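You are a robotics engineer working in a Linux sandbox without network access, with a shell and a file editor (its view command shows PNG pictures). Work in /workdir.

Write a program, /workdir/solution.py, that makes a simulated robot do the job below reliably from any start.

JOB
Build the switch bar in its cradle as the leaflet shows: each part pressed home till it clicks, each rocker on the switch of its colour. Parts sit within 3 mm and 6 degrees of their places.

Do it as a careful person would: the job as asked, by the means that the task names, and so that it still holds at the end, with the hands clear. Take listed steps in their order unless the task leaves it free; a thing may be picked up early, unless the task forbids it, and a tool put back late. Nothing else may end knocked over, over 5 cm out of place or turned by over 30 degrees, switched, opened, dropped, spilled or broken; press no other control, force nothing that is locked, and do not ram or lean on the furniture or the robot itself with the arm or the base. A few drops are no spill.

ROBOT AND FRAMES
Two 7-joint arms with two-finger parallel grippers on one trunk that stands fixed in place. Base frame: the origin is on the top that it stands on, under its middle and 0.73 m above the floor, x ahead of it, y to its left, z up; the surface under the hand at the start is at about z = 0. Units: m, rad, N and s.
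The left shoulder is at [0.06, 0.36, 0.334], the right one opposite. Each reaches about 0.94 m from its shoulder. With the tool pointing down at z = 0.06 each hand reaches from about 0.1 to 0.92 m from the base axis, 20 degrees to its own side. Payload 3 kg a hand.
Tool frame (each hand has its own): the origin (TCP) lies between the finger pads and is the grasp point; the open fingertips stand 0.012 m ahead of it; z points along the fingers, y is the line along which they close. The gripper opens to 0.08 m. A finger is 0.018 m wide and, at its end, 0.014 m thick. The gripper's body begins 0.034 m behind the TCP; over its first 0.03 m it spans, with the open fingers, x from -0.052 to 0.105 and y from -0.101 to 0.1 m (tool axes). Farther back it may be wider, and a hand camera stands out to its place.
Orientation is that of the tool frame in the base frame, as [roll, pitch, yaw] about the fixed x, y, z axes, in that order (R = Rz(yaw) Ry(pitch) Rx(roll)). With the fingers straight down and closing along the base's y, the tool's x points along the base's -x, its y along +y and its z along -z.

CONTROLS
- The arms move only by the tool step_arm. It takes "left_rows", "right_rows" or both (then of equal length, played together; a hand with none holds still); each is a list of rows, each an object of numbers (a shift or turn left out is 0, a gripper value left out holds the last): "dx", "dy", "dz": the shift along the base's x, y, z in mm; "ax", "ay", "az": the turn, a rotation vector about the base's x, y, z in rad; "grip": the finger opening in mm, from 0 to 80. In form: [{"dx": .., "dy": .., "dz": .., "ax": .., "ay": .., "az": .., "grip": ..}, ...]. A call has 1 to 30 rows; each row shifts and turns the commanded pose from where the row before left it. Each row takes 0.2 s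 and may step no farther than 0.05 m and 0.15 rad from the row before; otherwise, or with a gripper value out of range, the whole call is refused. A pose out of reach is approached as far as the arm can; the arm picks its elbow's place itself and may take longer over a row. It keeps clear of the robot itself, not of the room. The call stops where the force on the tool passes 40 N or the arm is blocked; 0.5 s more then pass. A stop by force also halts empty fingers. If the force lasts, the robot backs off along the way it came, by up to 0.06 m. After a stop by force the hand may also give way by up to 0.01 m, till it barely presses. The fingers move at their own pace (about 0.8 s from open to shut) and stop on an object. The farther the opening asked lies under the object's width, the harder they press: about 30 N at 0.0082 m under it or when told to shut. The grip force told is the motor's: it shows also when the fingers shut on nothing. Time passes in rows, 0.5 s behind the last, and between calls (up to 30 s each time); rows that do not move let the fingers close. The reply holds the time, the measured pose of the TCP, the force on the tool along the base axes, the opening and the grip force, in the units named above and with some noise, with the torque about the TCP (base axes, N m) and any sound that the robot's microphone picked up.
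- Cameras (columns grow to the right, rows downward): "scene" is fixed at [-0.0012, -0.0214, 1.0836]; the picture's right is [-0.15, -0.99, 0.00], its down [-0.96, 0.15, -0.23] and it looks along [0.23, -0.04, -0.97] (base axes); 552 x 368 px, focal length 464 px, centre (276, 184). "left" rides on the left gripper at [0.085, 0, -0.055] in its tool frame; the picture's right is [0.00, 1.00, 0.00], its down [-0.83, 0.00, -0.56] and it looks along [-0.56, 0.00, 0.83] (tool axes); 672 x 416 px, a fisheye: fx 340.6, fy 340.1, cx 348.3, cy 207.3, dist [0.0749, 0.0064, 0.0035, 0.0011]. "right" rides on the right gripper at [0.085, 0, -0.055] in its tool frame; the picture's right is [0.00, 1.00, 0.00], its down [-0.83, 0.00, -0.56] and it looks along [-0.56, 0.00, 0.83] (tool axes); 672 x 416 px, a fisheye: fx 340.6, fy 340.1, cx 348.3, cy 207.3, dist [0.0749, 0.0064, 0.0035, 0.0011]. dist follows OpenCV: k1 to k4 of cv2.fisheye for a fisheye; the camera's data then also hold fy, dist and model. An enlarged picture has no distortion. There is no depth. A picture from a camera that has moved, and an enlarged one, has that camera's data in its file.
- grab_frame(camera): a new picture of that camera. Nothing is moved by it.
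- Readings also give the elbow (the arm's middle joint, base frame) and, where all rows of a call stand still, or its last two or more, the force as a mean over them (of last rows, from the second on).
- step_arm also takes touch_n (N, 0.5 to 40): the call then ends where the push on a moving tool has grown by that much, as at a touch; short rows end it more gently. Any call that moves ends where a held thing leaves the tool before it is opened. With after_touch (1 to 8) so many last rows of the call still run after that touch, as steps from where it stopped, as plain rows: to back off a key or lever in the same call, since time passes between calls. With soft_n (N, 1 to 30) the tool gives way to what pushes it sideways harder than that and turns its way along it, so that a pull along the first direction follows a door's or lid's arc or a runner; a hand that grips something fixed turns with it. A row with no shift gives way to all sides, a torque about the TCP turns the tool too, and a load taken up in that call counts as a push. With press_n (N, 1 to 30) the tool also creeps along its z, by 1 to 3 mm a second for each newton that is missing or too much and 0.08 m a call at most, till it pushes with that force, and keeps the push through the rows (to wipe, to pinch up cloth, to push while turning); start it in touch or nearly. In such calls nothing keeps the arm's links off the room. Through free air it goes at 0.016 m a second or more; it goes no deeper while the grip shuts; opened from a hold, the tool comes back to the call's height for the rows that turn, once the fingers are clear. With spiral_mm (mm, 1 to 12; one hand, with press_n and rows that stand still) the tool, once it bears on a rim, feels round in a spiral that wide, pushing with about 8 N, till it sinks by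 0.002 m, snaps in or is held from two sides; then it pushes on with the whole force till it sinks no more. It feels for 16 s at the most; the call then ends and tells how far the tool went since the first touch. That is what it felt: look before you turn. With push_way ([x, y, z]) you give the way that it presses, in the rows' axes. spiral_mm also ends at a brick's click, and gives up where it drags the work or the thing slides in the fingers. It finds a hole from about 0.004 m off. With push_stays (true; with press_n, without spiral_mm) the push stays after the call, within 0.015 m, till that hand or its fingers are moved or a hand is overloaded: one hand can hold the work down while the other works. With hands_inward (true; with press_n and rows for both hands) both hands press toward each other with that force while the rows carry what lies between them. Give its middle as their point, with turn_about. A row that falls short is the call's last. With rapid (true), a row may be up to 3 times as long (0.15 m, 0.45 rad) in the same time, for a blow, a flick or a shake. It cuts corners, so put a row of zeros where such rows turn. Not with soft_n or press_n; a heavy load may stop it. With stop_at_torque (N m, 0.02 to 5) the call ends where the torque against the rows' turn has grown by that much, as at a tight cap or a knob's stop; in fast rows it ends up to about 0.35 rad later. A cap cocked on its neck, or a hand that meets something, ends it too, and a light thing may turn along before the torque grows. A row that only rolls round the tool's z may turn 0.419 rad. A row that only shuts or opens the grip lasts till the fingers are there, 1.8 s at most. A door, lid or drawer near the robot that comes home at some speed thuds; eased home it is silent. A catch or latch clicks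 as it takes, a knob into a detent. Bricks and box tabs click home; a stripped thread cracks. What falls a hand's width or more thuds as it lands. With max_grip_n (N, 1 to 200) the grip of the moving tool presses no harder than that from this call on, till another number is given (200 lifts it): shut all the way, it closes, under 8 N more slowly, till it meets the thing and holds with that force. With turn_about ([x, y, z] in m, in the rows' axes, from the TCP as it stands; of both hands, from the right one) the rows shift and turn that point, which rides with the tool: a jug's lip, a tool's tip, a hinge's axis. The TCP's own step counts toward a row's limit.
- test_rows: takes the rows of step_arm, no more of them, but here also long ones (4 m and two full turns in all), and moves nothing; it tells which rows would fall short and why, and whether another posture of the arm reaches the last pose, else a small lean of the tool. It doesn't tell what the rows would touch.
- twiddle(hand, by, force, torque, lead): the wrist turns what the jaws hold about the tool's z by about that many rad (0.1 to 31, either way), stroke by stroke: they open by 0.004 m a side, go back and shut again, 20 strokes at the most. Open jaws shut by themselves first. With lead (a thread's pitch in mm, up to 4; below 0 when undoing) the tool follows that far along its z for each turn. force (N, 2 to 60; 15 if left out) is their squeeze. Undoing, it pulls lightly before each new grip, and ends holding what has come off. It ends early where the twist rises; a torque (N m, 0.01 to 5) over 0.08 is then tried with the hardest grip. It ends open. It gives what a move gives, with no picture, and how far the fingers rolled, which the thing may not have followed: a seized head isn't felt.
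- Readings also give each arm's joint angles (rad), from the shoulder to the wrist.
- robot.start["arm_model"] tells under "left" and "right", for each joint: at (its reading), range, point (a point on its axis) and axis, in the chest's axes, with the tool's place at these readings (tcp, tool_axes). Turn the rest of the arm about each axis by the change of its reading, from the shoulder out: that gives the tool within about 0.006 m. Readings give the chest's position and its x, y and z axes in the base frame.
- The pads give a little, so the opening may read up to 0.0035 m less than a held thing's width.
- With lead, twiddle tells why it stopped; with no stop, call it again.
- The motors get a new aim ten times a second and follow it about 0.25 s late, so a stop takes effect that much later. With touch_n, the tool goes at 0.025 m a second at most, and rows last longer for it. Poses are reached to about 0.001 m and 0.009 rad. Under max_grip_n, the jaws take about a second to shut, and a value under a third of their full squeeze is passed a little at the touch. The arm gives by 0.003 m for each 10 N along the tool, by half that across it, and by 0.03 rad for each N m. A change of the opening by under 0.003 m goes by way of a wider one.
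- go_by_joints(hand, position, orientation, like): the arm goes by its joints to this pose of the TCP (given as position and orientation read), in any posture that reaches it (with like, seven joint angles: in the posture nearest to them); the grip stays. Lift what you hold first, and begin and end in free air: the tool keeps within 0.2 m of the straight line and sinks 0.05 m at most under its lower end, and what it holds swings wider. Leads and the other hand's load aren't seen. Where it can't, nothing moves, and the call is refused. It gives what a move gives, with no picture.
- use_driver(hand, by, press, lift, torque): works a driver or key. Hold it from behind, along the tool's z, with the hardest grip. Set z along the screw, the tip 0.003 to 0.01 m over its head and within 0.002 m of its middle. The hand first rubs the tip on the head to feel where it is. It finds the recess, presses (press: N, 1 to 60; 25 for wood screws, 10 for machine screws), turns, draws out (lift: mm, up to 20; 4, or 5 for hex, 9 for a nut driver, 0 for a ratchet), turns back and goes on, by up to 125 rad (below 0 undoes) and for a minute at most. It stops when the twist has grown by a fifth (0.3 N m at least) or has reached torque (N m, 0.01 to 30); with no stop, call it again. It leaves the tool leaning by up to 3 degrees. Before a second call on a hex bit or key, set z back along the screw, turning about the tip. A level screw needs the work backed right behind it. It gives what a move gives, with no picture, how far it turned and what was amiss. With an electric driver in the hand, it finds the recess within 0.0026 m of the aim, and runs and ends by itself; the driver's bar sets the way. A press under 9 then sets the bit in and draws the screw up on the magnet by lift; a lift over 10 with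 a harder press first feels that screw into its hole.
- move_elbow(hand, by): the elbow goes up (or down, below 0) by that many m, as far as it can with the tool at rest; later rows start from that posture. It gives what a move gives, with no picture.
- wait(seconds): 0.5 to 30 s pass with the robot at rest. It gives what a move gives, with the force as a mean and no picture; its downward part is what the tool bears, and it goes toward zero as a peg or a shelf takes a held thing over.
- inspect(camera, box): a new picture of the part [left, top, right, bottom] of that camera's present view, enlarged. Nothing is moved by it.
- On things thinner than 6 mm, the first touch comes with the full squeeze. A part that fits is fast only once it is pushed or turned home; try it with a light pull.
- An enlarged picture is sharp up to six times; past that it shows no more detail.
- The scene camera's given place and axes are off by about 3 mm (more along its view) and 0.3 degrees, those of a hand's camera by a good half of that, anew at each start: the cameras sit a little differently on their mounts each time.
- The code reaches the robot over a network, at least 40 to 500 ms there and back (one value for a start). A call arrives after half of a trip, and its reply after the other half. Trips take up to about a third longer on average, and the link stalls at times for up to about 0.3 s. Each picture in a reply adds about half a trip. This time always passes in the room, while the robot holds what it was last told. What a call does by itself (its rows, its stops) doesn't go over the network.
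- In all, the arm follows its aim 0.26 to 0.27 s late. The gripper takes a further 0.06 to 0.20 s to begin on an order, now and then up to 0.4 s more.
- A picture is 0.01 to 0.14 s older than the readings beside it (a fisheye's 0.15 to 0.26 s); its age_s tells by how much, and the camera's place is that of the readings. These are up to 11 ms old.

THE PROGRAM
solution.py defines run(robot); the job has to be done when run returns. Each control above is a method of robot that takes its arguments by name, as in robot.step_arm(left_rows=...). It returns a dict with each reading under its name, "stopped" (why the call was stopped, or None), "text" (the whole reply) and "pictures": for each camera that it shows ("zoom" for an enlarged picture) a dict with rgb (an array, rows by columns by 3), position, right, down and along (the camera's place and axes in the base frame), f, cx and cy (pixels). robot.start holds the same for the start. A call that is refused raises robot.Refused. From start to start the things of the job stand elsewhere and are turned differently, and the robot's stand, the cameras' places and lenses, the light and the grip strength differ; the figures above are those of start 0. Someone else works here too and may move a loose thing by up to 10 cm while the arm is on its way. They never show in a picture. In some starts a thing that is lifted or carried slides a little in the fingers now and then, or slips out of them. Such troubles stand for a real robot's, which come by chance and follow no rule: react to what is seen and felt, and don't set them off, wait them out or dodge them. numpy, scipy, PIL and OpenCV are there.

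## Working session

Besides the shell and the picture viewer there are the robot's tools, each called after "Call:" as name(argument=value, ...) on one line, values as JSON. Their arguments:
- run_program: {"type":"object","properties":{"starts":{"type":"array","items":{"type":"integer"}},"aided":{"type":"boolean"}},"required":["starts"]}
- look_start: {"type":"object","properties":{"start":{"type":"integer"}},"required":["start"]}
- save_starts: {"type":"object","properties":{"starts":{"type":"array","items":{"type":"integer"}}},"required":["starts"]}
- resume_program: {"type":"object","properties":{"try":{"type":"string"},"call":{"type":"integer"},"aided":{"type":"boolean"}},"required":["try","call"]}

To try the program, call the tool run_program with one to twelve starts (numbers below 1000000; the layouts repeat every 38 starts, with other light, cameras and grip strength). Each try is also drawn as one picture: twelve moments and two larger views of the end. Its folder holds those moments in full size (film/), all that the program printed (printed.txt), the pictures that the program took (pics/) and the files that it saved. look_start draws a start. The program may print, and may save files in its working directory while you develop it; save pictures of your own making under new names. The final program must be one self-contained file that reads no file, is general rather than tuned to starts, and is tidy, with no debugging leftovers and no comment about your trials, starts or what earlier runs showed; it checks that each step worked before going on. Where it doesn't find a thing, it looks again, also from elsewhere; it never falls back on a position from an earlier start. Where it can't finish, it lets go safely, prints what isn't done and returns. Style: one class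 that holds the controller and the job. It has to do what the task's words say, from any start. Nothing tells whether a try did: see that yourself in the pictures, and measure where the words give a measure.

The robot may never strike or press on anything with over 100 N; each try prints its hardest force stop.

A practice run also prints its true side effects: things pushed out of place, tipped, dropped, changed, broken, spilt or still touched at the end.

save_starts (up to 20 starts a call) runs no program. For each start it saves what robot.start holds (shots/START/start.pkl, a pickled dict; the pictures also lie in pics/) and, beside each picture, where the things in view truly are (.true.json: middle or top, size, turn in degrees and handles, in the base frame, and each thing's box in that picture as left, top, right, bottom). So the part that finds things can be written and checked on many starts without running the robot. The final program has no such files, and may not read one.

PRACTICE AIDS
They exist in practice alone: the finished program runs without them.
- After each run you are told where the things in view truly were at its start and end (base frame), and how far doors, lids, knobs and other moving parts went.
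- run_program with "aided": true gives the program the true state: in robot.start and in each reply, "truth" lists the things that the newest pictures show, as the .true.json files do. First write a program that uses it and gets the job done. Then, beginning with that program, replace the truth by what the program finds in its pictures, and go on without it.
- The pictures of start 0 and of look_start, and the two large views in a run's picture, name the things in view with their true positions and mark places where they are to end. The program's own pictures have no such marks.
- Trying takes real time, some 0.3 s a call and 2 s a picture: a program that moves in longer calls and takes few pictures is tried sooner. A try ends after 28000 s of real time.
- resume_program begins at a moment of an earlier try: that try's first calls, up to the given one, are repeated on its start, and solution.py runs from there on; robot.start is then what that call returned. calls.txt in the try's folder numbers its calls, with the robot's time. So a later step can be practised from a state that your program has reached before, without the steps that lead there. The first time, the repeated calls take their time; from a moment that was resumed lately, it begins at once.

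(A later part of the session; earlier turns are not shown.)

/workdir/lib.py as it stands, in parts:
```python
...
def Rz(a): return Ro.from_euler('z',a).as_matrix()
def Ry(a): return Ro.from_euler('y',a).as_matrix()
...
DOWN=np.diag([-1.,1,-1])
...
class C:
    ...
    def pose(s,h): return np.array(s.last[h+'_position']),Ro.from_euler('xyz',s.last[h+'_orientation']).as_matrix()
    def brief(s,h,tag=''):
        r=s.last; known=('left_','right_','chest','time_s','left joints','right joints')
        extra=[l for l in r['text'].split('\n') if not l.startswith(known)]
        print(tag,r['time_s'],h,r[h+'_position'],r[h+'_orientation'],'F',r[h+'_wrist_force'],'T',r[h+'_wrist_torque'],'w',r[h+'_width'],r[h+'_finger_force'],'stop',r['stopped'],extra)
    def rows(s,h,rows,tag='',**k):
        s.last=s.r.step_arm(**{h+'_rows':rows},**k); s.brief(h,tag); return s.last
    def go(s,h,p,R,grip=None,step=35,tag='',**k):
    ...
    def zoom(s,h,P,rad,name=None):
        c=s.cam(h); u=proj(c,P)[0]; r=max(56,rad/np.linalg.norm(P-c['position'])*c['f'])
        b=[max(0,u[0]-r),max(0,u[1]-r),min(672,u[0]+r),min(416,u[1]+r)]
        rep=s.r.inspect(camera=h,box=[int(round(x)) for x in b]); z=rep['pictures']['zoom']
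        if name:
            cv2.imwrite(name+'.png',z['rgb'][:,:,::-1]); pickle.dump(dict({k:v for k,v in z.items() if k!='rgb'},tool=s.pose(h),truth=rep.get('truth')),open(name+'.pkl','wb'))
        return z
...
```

View /workdir/v/b.png

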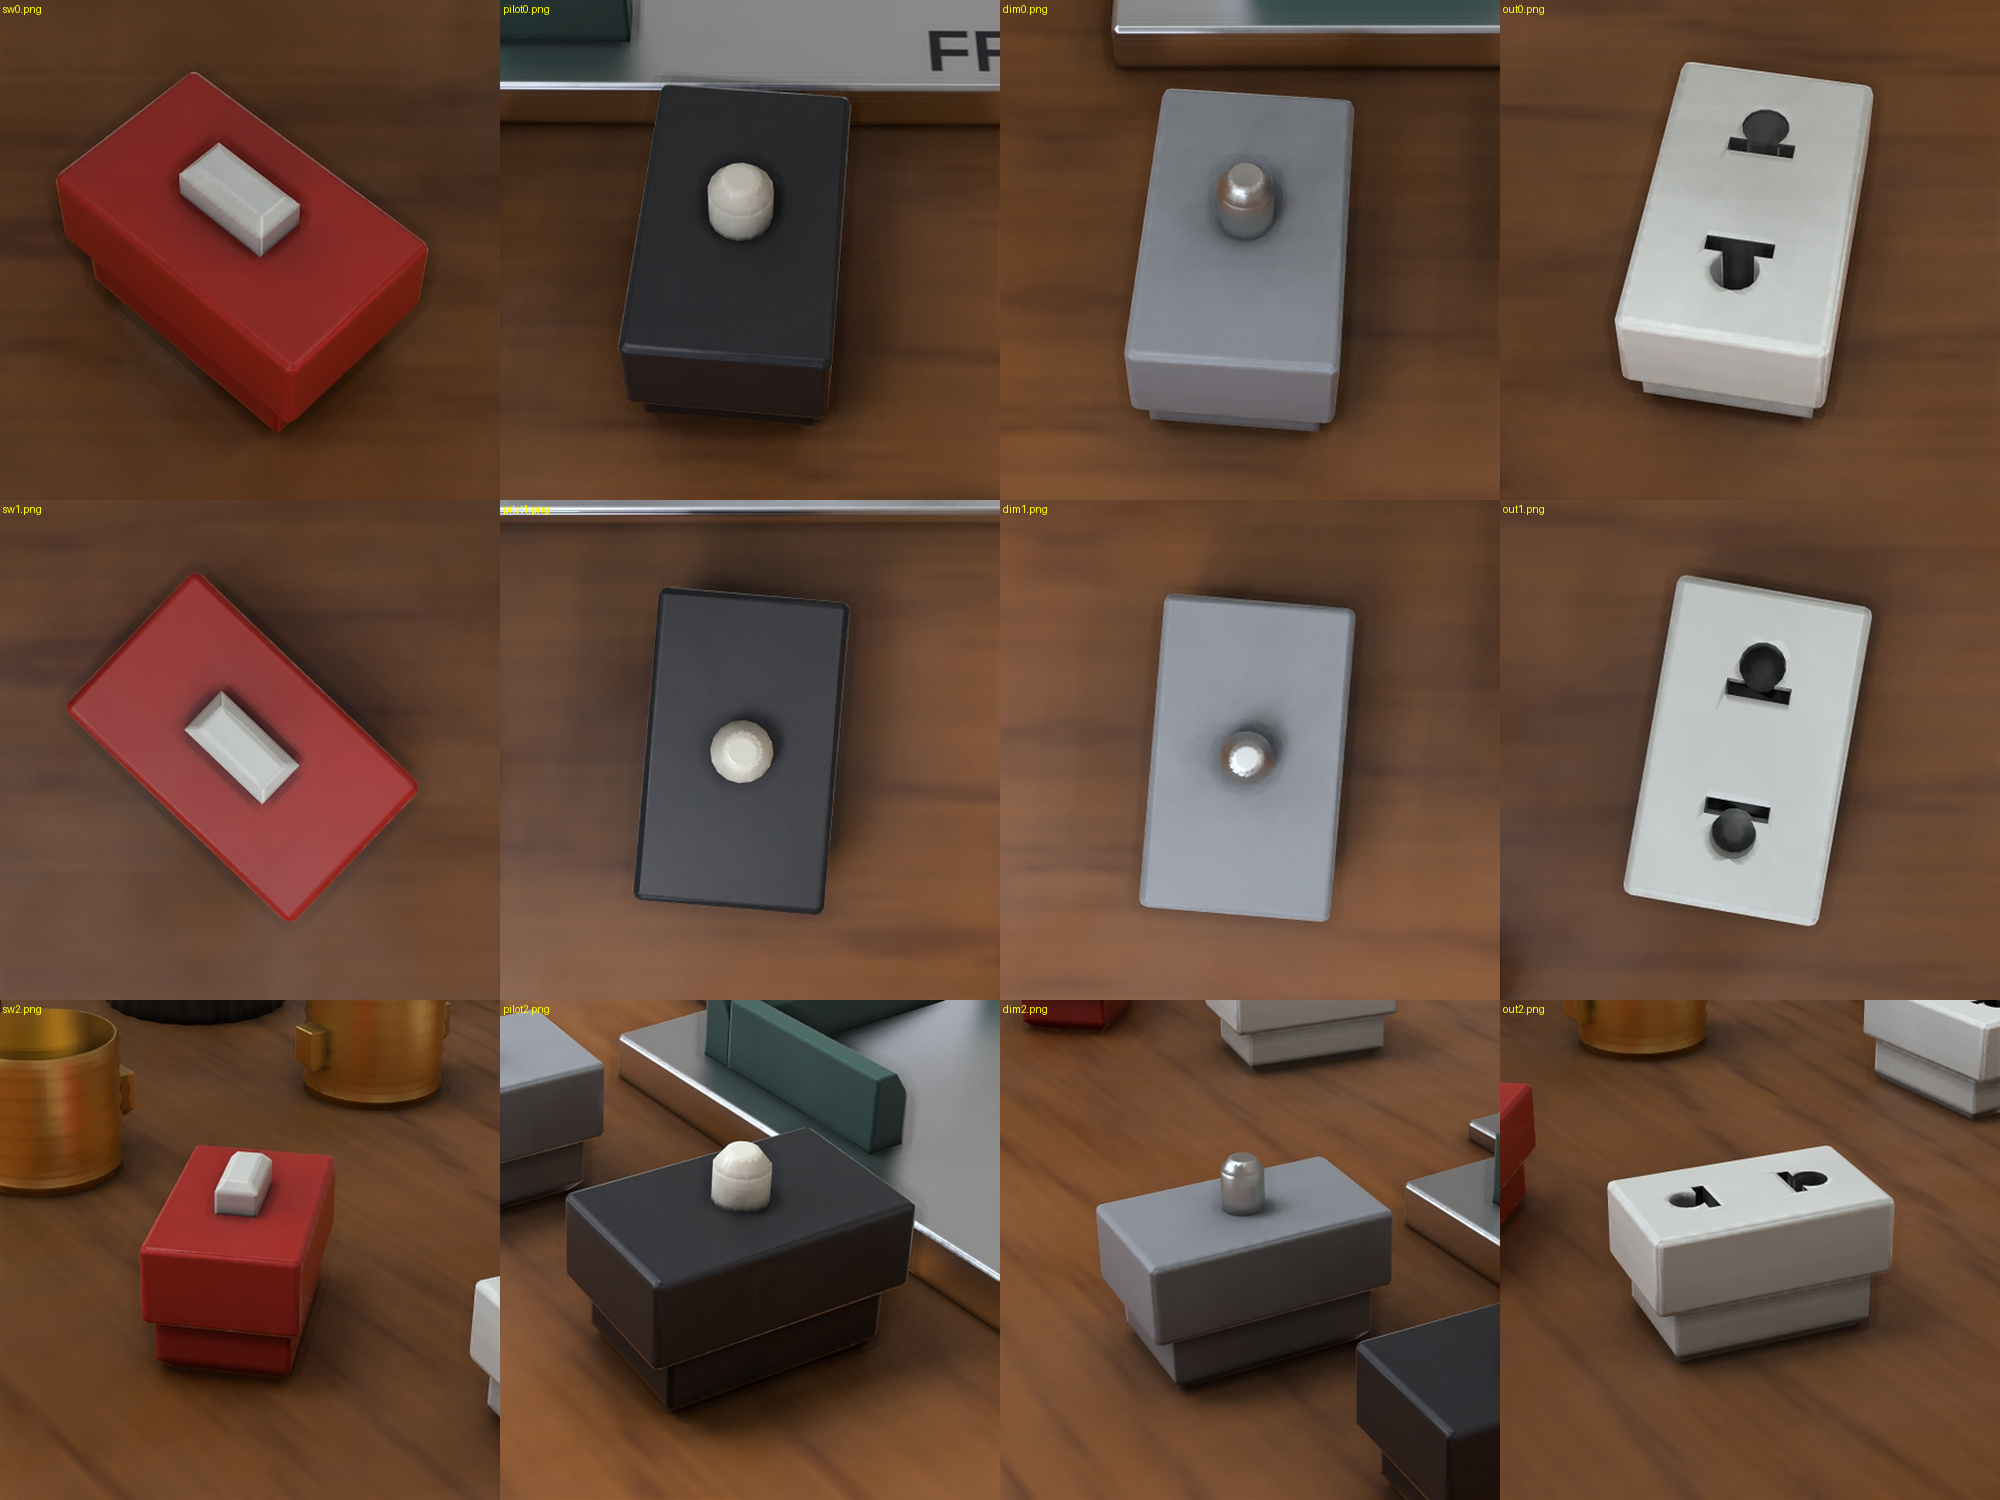

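View /workdir/v/a.png

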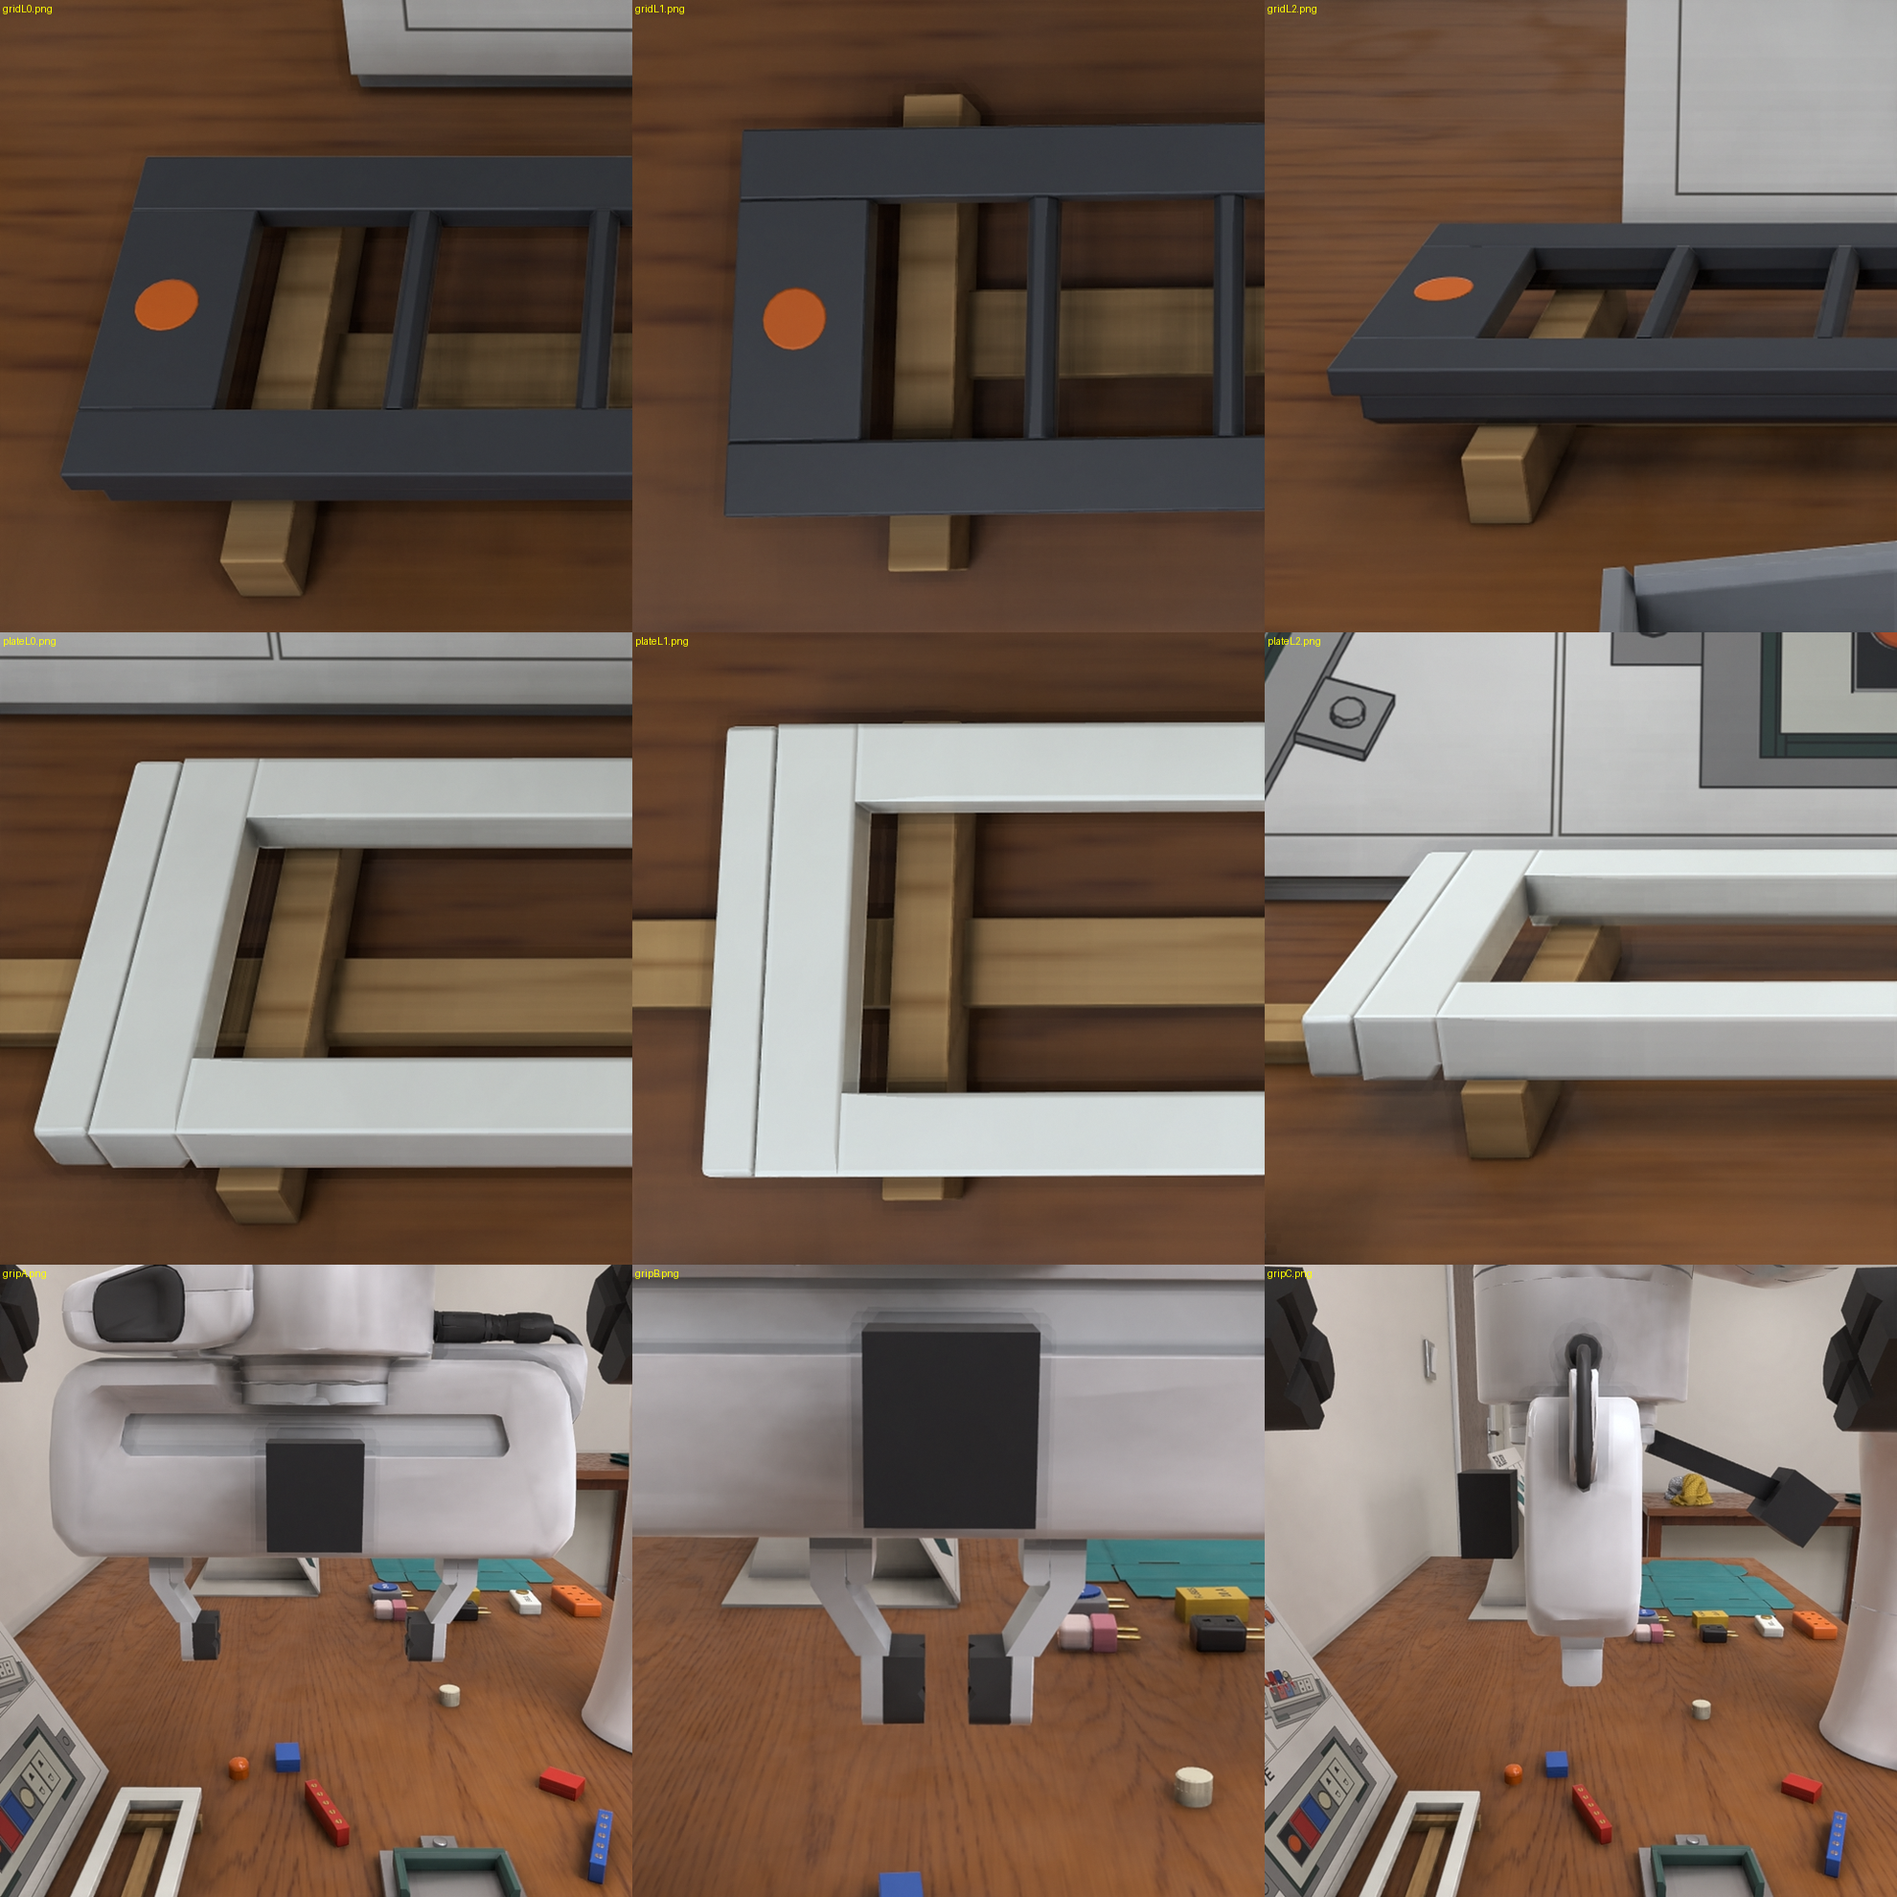

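```bash
cd /workdir; cat > ba.py <<'E'
import pickle,cv2,numpy as np,glob,sys,os
from scipy.spatial.transform import Rotation as Ro
from scipy.optimize import least_squares
np.set_printoptions(suppress=True,precision=5,linewidth=200)
def load(n):
    d=pickle.load(open(n+'.pkl','rb')); d['rgb']=cv2.imread(n+'.png')[:,:,::-1].copy(); d['A']=np.array([d['right'],d['down'],d['along']])
    u,_,vt=np.linalg.svd(d['A']); d['A']=u@vt; d['name']=os.path.basename(n); return d
def fix(d,m):
    e=dict(d); e['position']=d['position']+d['A'].T@m[:3]; e['A']=Ro.from_rotvec(m[3:6]).as_matrix()@d['A']
    if len(m)>6: e['f']=d['f']*(1+m[6])
    return e
def proj(d,P):
    Q=(P-d['position'])@d['A'].T; return Q[...,:2]/Q[...,2:]*d['f']+[d['cx']-.5,d['cy']-.5]
def ray(d,u):
    u=np.asarray(u,float); return np.concatenate([(u-[d['cx']-.5,d['cy']-.5])/d['f'],np.ones(u.shape[:-1]+(1,))],-1)@d['A']
def hit(d,u,z):
    r=ray(d,u); return d['position']+r*((z-d['position'][2])/r[...,2:])
def rect(d,c,half,res,z,yaw=0):
    n=(np.array(half)*2/res).astype(int); a,b=np.meshgrid((np.arange(n[0])-n[0]/2+.5)*res,-(np.arange(n[1])-n[1]/2+.5)*res)
    P=np.stack([c[0]+a*np.cos(yaw)-b*np.sin(yaw),c[1]+a*np.sin(yaw)+b*np.cos(yaw),a*0+z],-1); u=proj(d,P).astype(np.float32)
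    return cv2.remap(d['rgb'],u[...,0],u[...,1],cv2.INTER_LINEAR),u
if __name__=='__main__':
    D='runs/006_start0/'
    V=[load(f[:-4]) for f in sorted(glob.glob(D+'*.pkl')) if os.path.basename(f)[:2] in('cr','bx','sw','pi','di','ou') or os.path.basename(f)[:4] in('grid','plat')]
    for d in V[:8]:
        p,R=d['tool']; print(d['name'],R.T@(d['position']-p),R.T@d['along'],R.T@d['right'])
    sift=cv2.SIFT_create(contrastThreshold=0.004); F=[]
    for d in V:
        c=hit(d,[336,336],0); w=np.linalg.norm(hit(d,[0,336],0)-hit(d,[672,336],0))*.7; res=.0003
        im,u=rect(d,c,(min(w,.15),)*2,res,0); g=cv2.cvtColor(im,cv2.COLOR_RGB2GRAY); m=cv2.erode((g>0).astype(np.uint8),np.ones((15,15),np.uint8))
        k,de=sift.detectAndCompute(g,m); pts=np.array([p.pt for p in k],np.float32)
        uu=np.c_[cv2.remap(u[...,0],pts[:,0],pts[:,1],1),cv2.remap(u[...,1],pts[:,0],pts[:,1],1)]
        F.append((uu,de,hit(d,uu,0)))
    M=[]
    for i in range(len(V)):
        for j in range(i):
            if np.linalg.norm(V[i]['position']-V[j]['position'])<.05: continue
            if np.linalg.norm(F[i][2].mean(0)-F[j][2].mean(0))>.15: continue
            mm=[a for a,b in cv2.BFMatcher().knnMatch(F[i][1],F[j][1],k=2) if a.distance<.7*b.distance and np.linalg.norm(F[i][2][a.queryIdx]-F[j][2][a.trainIdx])<.005]
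            if len(mm)>5: M.append((i,j,F[i][0][[a.queryIdx for a in mm]],F[j][0][[a.trainIdx for a in mm]]))
    print(len(M),sum(len(m[2]) for m in M))
    def res(x):
        W=[fix(d,x[:7]) for d in V]
        return np.concatenate([(hit(W[i],a,x[7])-hit(W[j],b,x[7]))[:,:2].ravel() for i,j,a,b in M])*1000
    for mask in ([1,1,1,1,1,1,0,0],[1,1,1,1,1,1,1,0],[1,1,1,1,1,1,0,1]):
        mask=np.array(mask,bool)
        def g(y): x=np.zeros(8);x[mask]=y; return res(x)
        r=least_squares(g,np.zeros(mask.sum()),loss='cauchy',f_scale=.2); print(r.x,np.median(abs(res(np.zeros(8)))),np.median(abs(r.fun)),r.cost)
E
python3 ba.py
```

```text
bx0 [ 0.0861  -0.00003 -0.0552 ] [-0.562   -0.00022  0.8271 ] [0.00099 1.      0.00109]
bx1 [ 0.08528  0.00112 -0.05524] [-0.56179  0.00054  0.82732] [ 0.00061  1.00002 -0.00031]
bx2 [ 0.08589 -0.00025 -0.05489] [-0.56258 -0.00049  0.82675] [0.00049 1.      0.00093]
bx3 [ 0.08431 -0.0008  -0.05533] [-0.56236  0.00078  0.82688] [ 0.00079  1.      -0.00029]
bxL0 [ 0.086   -0.00003 -0.0551 ] [-0.5621  -0.00012  0.8271 ] [0.00089 1.      0.00089]
bxL1 [ 0.08538  0.00122 -0.05534] [-0.56209  0.00054  0.82712] [ 0.00091  1.00002 -0.0001 ]
bxL2 [ 0.08598 -0.00035 -0.05483] [-0.56266 -0.00019  0.82669] [0.00058 1.      0.00062]
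bxL3 [ 0.08431 -0.0008  -0.05533] [-0.56216  0.00098  0.82708] [ 0.00079  1.      -0.00049]
32 525
[-0.0005  -0.00068  0.0031   0.00315  0.00251 -0.00056] 0.9119554036299271 0.37668463989574963 45.094609031445685
[-0.00069 -0.00053  0.0008   0.00275  0.00187  0.       0.00881] 0.9119554036299271 0.3583733640520337 44.53275042627377
[-0.00064  0.00023  0.0027   0.00045  0.0021   0.00056  0.00031] 0.9119554036299271 0.35288774147893 43.01824424879677
```

```bash
cd /workdir; cat > solution.py <<'E'
import sys; sys.path.insert(0,'/workdir')
from lib import *
def run(robot):
    c=C(robot)
    c.go('left',[0.40,0.45,0.30],DOWN)
    h='right'
    c.go(h,[.35,-.1,.25],DOWN)
    for i in range(3):
        c.last=robot.wait(seconds=1); c.brief(h,'wait')
    for i in range(3): c.rows(h,[{}],'zero')
    for i in range(4): c.rows(h,[dict(dx=.5),{}],'dx.5')
    for i in range(4): c.rows(h,[dict(dx=-.5),{}],'dx-.5')
    for i in range(2): c.rows(h,[dict(dy=2),{}],'dy2')
    for i in range(2): c.rows(h,[dict(dz=-2),{}],'dz-2')
    for i in range(2): c.rows(h,[dict(az=.01),{}],'az')
    for i in range(3):
        c.last=robot.wait(seconds=3); c.brief(h,'wait')
    def view(k,P,r,yaw,dist,tilt=0):
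        P=np.array(P); R=Rz(yaw)@Ry(tilt)@DOWN
        al=R@[-.562,0,.827]; p=P-al*dist-R@[.085,0,-.055]
        print('target',p.round(4))
        c.go(h,p,R,tag=k); c.last=robot.wait(seconds=1); c.brief(h,'wait'); c.zoom(h,P,r,k)
    j=0
    for h in ('right','left'):
      for yaw,d,t in ((0,.17,0),(.8,.2,0),(1.57,.17,0),(1.57,.3,0),(1.57,.2,.5),(0,.2,.6),(0,.35,.3),(-.8,.2,0),(-1.57,.17,0),(-1.57,.3,0),(-1.57,.2,.5),(0,.17,0)):
        view(f'{h}{j:02d}',[.393,.032,.003],.06,yaw,d,t); j+=1
      c.go(h,[.35,-.35 if h=='right' else .35,.3],DOWN)
E
```

```text
(no output)
```

Call:
run_program(starts=[0])

```text
start 0: the program ran to its end; ended at 152 s after 99 calls; force stops 0; side effects: none; picture: runs/007_start0/film.png
truly, at the start (base frame, m): grey back box middle [0.393, 0.032, 0.013], turned -80.0 degrees; red terminal strip middle [0.37, -0.211, 0.008], turned -70.0 degrees; blue terminal strip middle [0.191, -0.174, 0.008], turned 65.0 degrees; black grid middle [0.487, 0.084, 0.015], turned -90.0 degrees; black pilot module middle [0.224, -0.02, 0.014], turned 85.0 degrees; red switch module middle [0.254, 0.177, 0.013], turned 136.0 degrees; blue switch module middle [0.182, -0.078, 0.013], turned 119.0 degrees; grey dimmer module middle [0.214, 0.031, 0.014], turned 85.0 degrees; white outlet module middle [0.282, 0.128, 0.011], turned -100.0 degrees; white outlet module middle [0.369, 0.183, 0.011], turned -178.0 degrees; white face plate middle [0.488, -0.136, 0.015], turned -90.0 degrees; orange lens middle [0.438, -0.274, 0.007], turned 105.0 degrees; red rocker middle [0.189, -0.254, 0.006], turned 51.0 degrees; blue rocker middle [0.4, -0.293, 0.006], turned 4.0 degrees; cream dimmer knob middle [0.246, -0.413, 0.008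], turned 60.0 degrees; switch bar leaflet middle [0.636, -0.06, 0.133], turned -90.0 degrees
truly, at the end (base frame, m): grey back box middle [0.393, 0.032, 0.013], turned -80.0 degrees; red terminal strip middle [0.37, -0.211, 0.008], turned -70.0 degrees; blue terminal strip middle [0.191, -0.174, 0.008], turned 65.0 degrees; black grid middle [0.487, 0.084, 0.015], turned -90.0 degrees; black pilot module middle [0.224, -0.02, 0.014], turned 85.0 degrees; red switch module middle [0.254, 0.177, 0.013], turned 136.0 degrees; blue switch module middle [0.182, -0.078, 0.013], turned 119.0 degrees; grey dimmer module middle [0.214, 0.031, 0.014], turned 85.0 degrees; white outlet module middle [0.282, 0.128, 0.011], turned -100.0 degrees; white outlet module middle [0.369, 0.183, 0.011], turned -178.0 degrees; white face plate middle [0.488, -0.136, 0.015], turned -90.0 degrees; orange lens middle [0.438, -0.274, 0.007], turned 105.0 degrees; red rocker middle [0.189, -0.254, 0.006], turned 51.0 degrees; blue rocker middle [0.4, -0.293, 0.006], turned 4.0 degrees; cream dimmer knob middle [0.246, -0.413, 0.008], turned 60.0 degrees; black skirt ring middle [0.33, 0.315, 0.014], turned -90.0 degrees
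 -0.2] T [0.0, 0.03, 0.01] w 0.0797 0.0 stop None []
target [0.393  0.0609 0.113 ]
left16 114.9 left [0.3944, 0.0619, 0.112] [3.138, -0.499, -1.574] F [-0.4, 0.8, -0.6] T [0.02, 0.0, 0.03] w 0.0797 0.1 stop None []
wait 116.6 left [0.3944, 0.0616, 0.1121] [3.136, -0.498, -1.574] F [-0.7, 0.3, 0.4] T [-0.01, 0.0, 0.01] w 0.0797 0.1 stop None []
target [0.4327 0.032  0.1096]
left17 120.6 left [0.4328, 0.0313, 0.1088] [3.138, -0.6, -3.138] F [0.3, -0.9, 0.3] T [-0.03, -0.03, -0.01] w 0.0797 0.1 stop None []
wait 122.3 left [0.4327, 0.0313, 0.1089] [3.138, -0.6, -3.136] F [0.1, -1.0, 0.2] T [0.04, 0.03, 0.01] w 0.0797 0.0 stop None []
target [0.3556 0.032  0.26  ]
left18 124.6 left [0.3544, 0.0307, 0.2604] [-3.138, -0.298, 3.135] F [0.8, 0.5, 1.1] T [0.02, -0.01, 0.01] w 0.0797 0.0 stop None []
wait 126.2 left [0.3544, 0.0306, 0.2603] [-3.138, -0.3, 3.135] F [0.7, -0.2, -0.4] T [0.03, 0.01, -0.02] w 0.0797 0.1 stop None []
target [0.3739 0.0517 0.1134]
left19 129.1 left [0.3752, 0.0526, 0.1133] [-3.14, 0.0, 2.342] F [0.5, 0.1, 0.2] T [0.0, 0.0, -0.02] w 0.0797 0.0 stop None []
wait 130.7 left [0.3751, 0.0526, 0.1134] [-3.14, 0.0, 2.342] F [0.4, 0.2, 0.6] T [-0.02, -0.03, -0.01] w 0.0797 0.1 stop None []
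target [0.393  0.0425 0.0886]
left20 133.4 left [0.3933, 0.0426, 0.0876] [3.142, 0.0, 1.572] F [-0.3, 0.7, 0.4] T [0.05, -0.01, 0.03] w 0.0797 0.3 stop None []
wait 135.0 left [0.3933, 0.0425, 0.0877] [3.142, 0.0, 1.574] F [0.3, -0.1, 0.3] T [0.03, 0.0, 0.0] w 0.0797 0.1 stop None []
target [0.3929 0.1156 0.1961]
left21 137.1 left [0.3907, 0.1152, 0.1966] [3.14, 0.002, 1.574] F [0.8, 0.3, 0.6] T [-0.01, -0.03, -0.02] w 0.0797 0.3 stop None []
wait 138.8 left [0.3907, 0.1152, 0.1965] [3.142, 0.0, 1.574] F [0.2, 0.0, 0.7] T [0.01, 0.02, -0.01] w 0.0797 0.0 stop None []
target [0.393  0.0031 0.113 ]
left22 141.0 left [0.3933, 0.0047, 0.1129] [-3.14, -0.502, 1.568] F [-0.4, -0.9, -0.6] T [0.01, 0.01, 0.0] w 0.0797 0.1 stop None []
wait 142.7 left [0.3934, 0.0049, 0.1128] [-3.142, -0.502, 1.568] F [0.8, -0.2, -0.5] T [-0.01, 0.02, 0.0] w 0.0797 0.0 stop None []
target [0.3825 0.032  0.0886]
left23 146.7 left [0.383, 0.0307, 0.0892] [-3.138, 0.003, -3.14] F [0.9, -0.2, -0.4] T [0.0, 0.03, 0.01] w 0.0797 0.0 stop None []
wait 148.4 left [0.383, 0.0307, 0.0892] [-3.138, 0.002, -3.14] F [0.4, 1.0, 0.6] T [0.02, 0.01, 0.02] w 0.0797 0.1 stop None []
 152.2 left [0.3499, 0.3478, 0.3001] [3.14, 0.002, 3.141] F [-0.3, 0.1, 0.8] T [-0.02, 0.0, 0.0] w 0.0797 0.1 stop None []
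```

```bash
cd /workdir; head -24 runs/007_start0/printed.txt | cut -c1-90; cat > dots.py <<'E'
from ba import *
def dot(d,ch):
    a=d['rgb'].astype(float)+8; s=(a[...,0]/(a[...,1]+a[...,2])*2 if ch==0 else a[...,2]/(a[...,1]+a[...,0])*2)
    P=np.array([.393,.032,.0025])+(1 if ch==0 else -1)*.038*np.array([-np.cos(np.radians(80)),np.sin(np.radians(80)),0])
    im,u=rect(d,P,(.008,.008),.00005,.0025); a=im.astype(float)+8
    s=(a[...,0]-a[...,1]) if ch==0 else a[...,2]-a[...,1]
    m=s>(np.percentile(s,98)+np.median(s))/2
    n,l,st,ce=cv2.connectedComponentsWithStats(m.astype(np.uint8)); k=1+st[1:,4].argmax()
    c=ce[k].astype(np.float32); uu=np.array([cv2.getRectSubPix(u[...,i].copy(),(1,1),tuple(map(float,c)))[0,0] for i in (0,1)])
    return uu,2*np.sqrt(st[k,4]/np.pi)*.05
for h in('right','left'):
    V=[load(f[:-4]) for f in sorted(glob.glob(f'runs/007_start0/{h}*.pkl'))]
    O=[[dot(d,c) for c in(0,2)] for d in V]
    for d,o in zip(V,O):
        p,R=d['tool']; print(d['name'],((d['position']-p-R@[.085,0,-.055])*1000).round(1),(Ro.from_matrix(d['A'].T@(R@np.array([[0,1,0],[-.8271,0,-.562],[-.562,0,.8271]]).T).T).as_rotvec()*1000).round(1),[(hit(d,u,.0025)[:2]*1000).round(2) for u,_ in o],[round(s,2) for _,s in o])
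    for mode in('cam','tool'):
        W=[]
        for d in V:
            e=dict(d)
            if mode=='tool': p,R=d['tool']; e['position']=p+R@[.085,0,-.055]; e['A']=np.array([[0,1,0],[-.8271,0,-.562],[-.562,0,.8271]])@R.T
            W.append(e)
        for nf in (6,7):
          def res(x):
            r=[]
            for d,o in zip(W,O):
                e=fix(d,x[5:5+nf])
                for k in(0,1): r.append((hit(e,o[k][0],x[4])[:2]-x[2*k:2*k+2])*1000)
            return np.ravel(r)
          r=least_squares(res,np.r_[.386,.07,.4,0,.0025,np.zeros(nf)],loss='soft_l1',f_scale=.2); print(mode,(r.x*1000).round(2),r.fun.std())
        print(r.fun.reshape(-1,4).round(2).T)
E
python3 dots.py
```

```text
 2.5 left [0.3976, 0.4482, 0.3009] [3.142, 0.0, -3.142] F [-0.2, 0.5, -0.8] T [-0.01, 0.0,
 4.6 right [0.35, -0.0987, 0.2511] [3.141, 0.0, 3.142] F [0.2, -0.7, -0.6] T [0.01, -0.04,
wait 6.3 right [0.3502, -0.0988, 0.2511] [3.141, 0.0, 3.142] F [0.0, -0.1, -0.1] T [-0.01,
wait 7.9 right [0.3502, -0.0988, 0.2511] [3.141, 0.0, 3.142] F [-0.3, 0.2, -0.3] T [0.01, 
wait 9.6 right [0.3502, -0.0988, 0.2511] [3.141, 0.0, 3.142] F [0.3, 0.0, 0.0] T [-0.02, -
zero 10.5 right [0.3502, -0.0988, 0.2511] [3.141, 0.0, 3.142] F [-0.2, 0.5, 0.5] T [-0.03,
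zero 11.4 right [0.3502, -0.0988, 0.2511] [3.141, 0.0, 3.142] F [0.5, 0.5, -0.4] T [-0.01,
zero 12.3 right [0.3502, -0.0988, 0.2511] [3.141, 0.0, 3.142] F [0.7, 0.6, 0.1] T [-0.01, 
dx.5 13.4 right [0.3502, -0.0988, 0.2511] [3.141, 0.0, 3.142] F [0.8, -0.7, 0.4] T [-0.01,
dx.5 14.6 right [0.3511, -0.099, 0.2511] [3.141, 0.0, 3.142] F [0.4, -0.2, -0.9] T [0.02, 
dx.5 15.7 right [0.3511, -0.099, 0.2511] [3.141, 0.0, 3.142] F [1.2, -0.4, 0.8] T [0.02, 0
dx.5 16.8 right [0.3521, -0.1003, 0.2511] [3.141, 0.0, 3.142] F [-0.2, -0.4, 0.3] T [0.01,
dx-.5 17.9 right [0.351, -0.1002, 0.2499] [3.141, 0.0, 3.142] F [0.7, -0.6, 0.8] T [-0.03,
dx-.5 19.0 right [0.351, -0.1, 0.2511] [3.141, 0.0, 3.142] F [-0.2, -0.3, 1.0] T [0.02, 0.
dx-.5 20.1 right [0.3497, -0.1008, 0.2509] [3.141, 0.0, 3.142] F [-0.4, 0.6, 0.8] T [-0.01
dx-.5 21.2 right [0.3497, -0.1008, 0.2509] [3.141, 0.0, 3.142] F [-0.7, 0.6, -0.6] T [0.02
dy2 22.3 right [0.3503, -0.0988, 0.2509] [3.141, 0.0, 3.142] F [0.3, 0.4, 0.1] T [0.0, -0.
dy2 23.4 right [0.3504, -0.0968, 0.2496] [3.141, 0.0, 3.142] F [-0.5, -0.4, 0.0] T [-0.01,
dz-2 24.6 right [0.3507, -0.0969, 0.2483] [3.141, 0.0, 3.142] F [0.3, -0.2, -0.3] T [-0.01
dz-2 25.6 right [0.3507, -0.0968, 0.2461] [3.141, 0.0, 3.142] F [-0.6, 0.2, -0.9] T [0.0, 
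az 26.8 right [0.3507, -0.0968, 0.2461] [3.141, 0.0, -3.133] F [0.5, -0.4, -0.2] T [0.04, 
az 27.9 right [0.3507, -0.0968, 0.2461] [-3.141, 0.0, -3.124] F [0.0, -1.0, 0.6] T [0.01, 
wait 31.5 right [0.3507, -0.0968, 0.2461] [-3.141, 0.0, -3.124] F [-0.2, 0.6, -0.1] T [0.0
wait 35.2 right [0.3507, -0.0968, 0.2461] [-3.141, 0.0, -3.124] F [-0.7, -0.2, 0.2] T [-0.
right00 [-0.8 -0.7 -0. ] [ 0.1 -0.2  0.7] [array([384.37,  72.42]), array([398.89,  -8.  ])] [np.float64(8.06), np.float64(8.05)]
right01 [-1.1 -0.3  0.1] [-0.3  0.9  1.4] [array([383.65,  72.37]), array([398.19,  -7.87])] [np.float64(8.03), np.float64(8.03)]
right02 [-1.  -0.6 -0.1] [-0.1  1.1  0.9] [array([383.16,  71.6 ]), array([397.8 ,  -8.73])] [np.float64(8.05), np.float64(8.05)]
right03 [-0.7 -0.5  0.2] [1.5 1.2 1.5] [array([383.11,  71.52]), array([397.62,  -8.25])] [np.float64(8.01), np.float64(8.01)]
right04 [-0.7 -0.5  0.1] [0.5 0.2 2.2] [array([383.52,  71.26]), array([398.04,  -9.  ])] [np.float64(8.09), np.float64(8.03)]
right05 [-0.8 -0.4 -0.2] [-0.8  0.6  2.3] [array([383.97,  72.29]), array([398.48,  -7.84])] [np.float64(8.12), np.float64(8.02)]
right06 [-0.9 -0.5 -0.1] [-1.1 -0.1  2.2] [array([384.35,  72.1 ]), array([398.74,  -7.4 ])] [np.float64(7.99), np.float64(7.96)]
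right07 [-1.1 -0.4  0.1] [-0.6  0.3  2.3] [array([384.94,  72.22]), array([399.49,  -7.87])] [np.float64(8.04), np.float64(8.02)]
right08 [-1.  -0.5 -0.2] [-1.5 -0.6  1.3] [array([385.13,  71.58]), array([399.8 ,  -8.93])] [np.float64(8.08), np.float64(8.07)]
right09 [-0.6 -0.4  0.1] [-1.7  1.4  1. ] [array([385.77,  70.97]), array([400.31,  -8.91])] [np.float64(8.06), np.float64(8.02)]
right10 [-0.9 -0.6  0.1] [-0.9  0.3  0.9] [array([385.32,  71.82]), array([399.81,  -8.36])] [np.float64(8.09), np.float64(8.02)]
right11 [-0.8 -0.5  0.2] [-0.1  0.4  0.8] [array([384.33,  72.54]), array([398.91,  -7.92])] [np.float64(8.07), np.float64(8.06)]
cam [384.42  70.77 398.73  -8.04   3.22  -0.6    0.54   2.72  -1.06   1.81   0.65] 0.12303377867201754
cam [384.49  70.43 398.67  -7.7    3.14  -0.57   0.49   2.79  -0.94   1.91   0.65   8.88] 0.12230993783313253
[[ 0.    0.01 -0.14 -0.08  0.22  0.03 -0.06 -0.1  -0.03  0.29  0.01 -0.  ]
 [-0.04  0.12 -0.06 -0.01  0.09 -0.15 -0.3   0.19  0.02 -0.05  0.06  0.04]
 [-0.03  0.03 -0.14 -0.09  0.22  0.04 -0.07 -0.13  0.    0.32 -0.01  0.03]
 [-0.06  0.12  0.06  0.03  0.04 -0.09 -0.2   0.24 -0.06 -0.13  0.08 -0.01]]
tool [385.44  71.29 399.8   -7.45   3.11  -0.41   0.23   3.07   0.93   2.2    3.15] 0.14641686609241678
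tool [385.5   70.99 399.74  -7.14   3.04  -0.39   0.19   3.11   1.01   2.26   3.02   7.9 ] 0.14714584732351943
[[-0.18  0.39 -0.1   0.03 -0.08  0.01  0.22  0.03 -0.13  0.16  0.04 -0.25]
 [ 0.07 -0.02  0.26 -0.32  0.06 -0.02 -0.1  -0.04 -0.02  0.05  0.13 -0.08]
 [-0.07  0.4  -0.08 -0.02 -0.14 -0.02  0.17 -0.02 -0.11  0.19  0.06 -0.11]
 [ 0.07 -0.03  0.24 -0.22  0.04 -0.02 -0.07 -0.05 -0.14  0.03  0.2  -0.01]]
left12 [-0.  -0.7  0.2] [0.3 0.1 1.8] [array([386.11,  70.46]), array([400.39,  -8.69])] [np.float64(7.9), np.float64(7.9)]
left13 [ 0.2 -0.6 -0.3] [-0.6  0.7  2. ] [array([385.88,  70.79]), array([400.28,  -8.09])] [np.float64(7.87), np.float64(7.91)]
left14 [-0.3 -0.7 -0.2] [0.6 0.4 1.2] [array([385.4 ,  71.19]), array([399.75,  -7.7 ])] [np.float64(7.87), np.float64(7.93)]
left15 [ 0.1 -0.6 -0.4] [0.6 0.6 1.4] [array([385.51,  70.62]), array([399.85,  -8.07])] [np.float64(7.92), np.float64(7.94)]
left16 [-0.2 -0.7 -0.2] [ 0.9 -0.8  2.3] [array([385.94,  70.78]), array([400.26,  -8.1 ])] [np.float64(7.93), np.float64(7.94)]
left17 [ 0.1 -0.2  0.1] [-0.3 -0.2  0.7] [array([385.62,  70.5 ]), array([399.96,  -8.5 ])] [np.float64(7.96), np.float64(7.91)]
left18 [ 0.  -0.7 -0.3] [ 0.4 -0.1  1. ] [array([385.16,  70.37]), array([399.42,  -8.44])] [np.float64(7.89), np.float64(7.88)]
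left19 [ 0.2 -0.4  0. ] [-1.1 -0.2  2.4] [array([385.76,  70.2 ]), array([399.99,  -8.74])] [np.float64(7.9), np.float64(7.88)]
left20 [-0.2 -0.4 -0.3] [-1.6 -0.9  1.7] [array([384.9 ,  70.15]), array([399.3 ,  -8.75])] [np.float64(7.92), np.float64(7.85)]
left21 [ 0.  -0.5 -0.1] [-1.6 -1.2  1.2] [array([385.18,  70.37]), array([399.51,  -8.47])] [np.float64(7.93), np.float64(7.89)]
left22 [ 0.2 -0.  -0.2] [-0.8  1.2  1.1] [array([385.  ,  70.79]), array([399.28,  -8.  ])] [np.float64(7.95), np.float64(7.88)]
left23 [-0.2 -0.8 -0.2] [ 0.  -0.5  0.6] [array([385.84,  70.39]), array([400.15,  -8.63])] [np.float64(7.9), np.float64(7.91)]
cam [385.47  70.67 399.59  -8.22   3.1    0.43  -0.63  -0.4    2.84   0.7   -2.2 ] 0.13300272092155432
cam [385.33  71.32 399.69  -8.9    3.17   0.47  -0.65  -0.36   2.88   0.89  -2.   -17.31] 0.129717738387986
[[ 0.07 -0.01 -0.3  -0.04  0.27  0.18 -0.03  0.18 -0.12  0.05 -0.08 -0.17]
 [-0.03  0.01 -0.   -0.09 -0.01  0.1  -0.08  0.02  0.01 -0.06  0.2  -0.03]
 [ 0.02 -0.02 -0.29 -0.01  0.28  0.22 -0.05  0.17 -0.06  0.08 -0.11 -0.19]
 [-0.1   0.05  0.02 -0.05  0.02  0.03 -0.04  0.   -0.   -0.17  0.31  0.02]]
tool [385.28  71.24 399.77  -7.48   3.01   0.53  -0.93   0.01   3.93   0.08   4.13] 0.11280918735317064
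tool [385.35  70.89 399.73  -7.11   2.99   0.51  -0.91  -0.04   3.92  -0.     4.37   9.44] 0.11165287375065612
[[-0.02  0.08  0.02 -0.11  0.12 -0.04  0.04 -0.01 -0.05 -0.23  0.17  0.  ]
 [-0.06  0.26 -0.08  0.04 -0.15 -0.14  0.05  0.04 -0.01  0.1  -0.16  0.17]
 [-0.01  0.05 -0.01 -0.12  0.06  0.02  0.08 -0.12 -0.06 -0.26  0.16  0.15]
 [-0.01  0.16 -0.08 -0.01 -0.18 -0.13  0.04  0.02  0.01  0.09 -0.09  0.16]]
```

```bash
cd /workdir; cat > solution.py <<'E'
import sys; sys.path.insert(0,'/workdir')
from lib import *
np.set_printoptions(suppress=True,precision=1,linewidth=200)
def run(robot):
    c=C(robot); h='right'
    c.go('left',[0.40,0.45,0.30],DOWN)
    cmd=list(c.pose(h))
    def mv(p,R,step=35,tag='',still=1,**k):
        d=(np.array(p)-cmd[0])*1000; w=Ro.from_matrix(R@cmd[1].T).as_rotvec()
        n=int(max(1,np.ceil(np.linalg.norm(d)/step),np.ceil(np.linalg.norm(w)/0.12)))
        rows=[dict(dx=d[0]/n,dy=d[1]/n,dz=d[2]/n,ax=w[0]/n,ay=w[1]/n,az=w[2]/n)]*n+[{}]*still
        c.last=robot.step_arm(right_rows=rows,**k); cmd[:]=np.array(p),R
        q,S=c.pose(h); print(tag,c.last['time_s'],d,'err',(q-p)*1000,Ro.from_matrix(S@R.T).as_rotvec()*1000,c.last['right_joint angles'])
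    R=Rz(1.57)@DOWN; P=np.array([.3,-.05,.07]); rng=np.random.default_rng(0)
    mv(P+[0,0,.1],R)
    for i in range(8):
        mv(P+rng.uniform(-.08,.08,3)*[1,1,0]+[0,0,.05],R,tag='far'); mv(P,R,tag='  back')
        mv(P-[0,0,.01],R,step=2,tag='     down')
    for i in range(12): mv(P-[0,0,.01+.001*(i+1)],R,tag='1mm')
    for i in range(12): mv(P-[-.0003*(i+1),0,.022],R,tag='x.3')
    for i in range(12): mv(P-[-.0036,-.0003*(i+1),.022],R,tag='y.3')
    mv(P,R,tag='up'); mv(P,R,still=10,tag='still')
    mv(P-[0,0,.015],R,step=2,touch_n=3,tag='touch')
E
```

```text
(no output)
```

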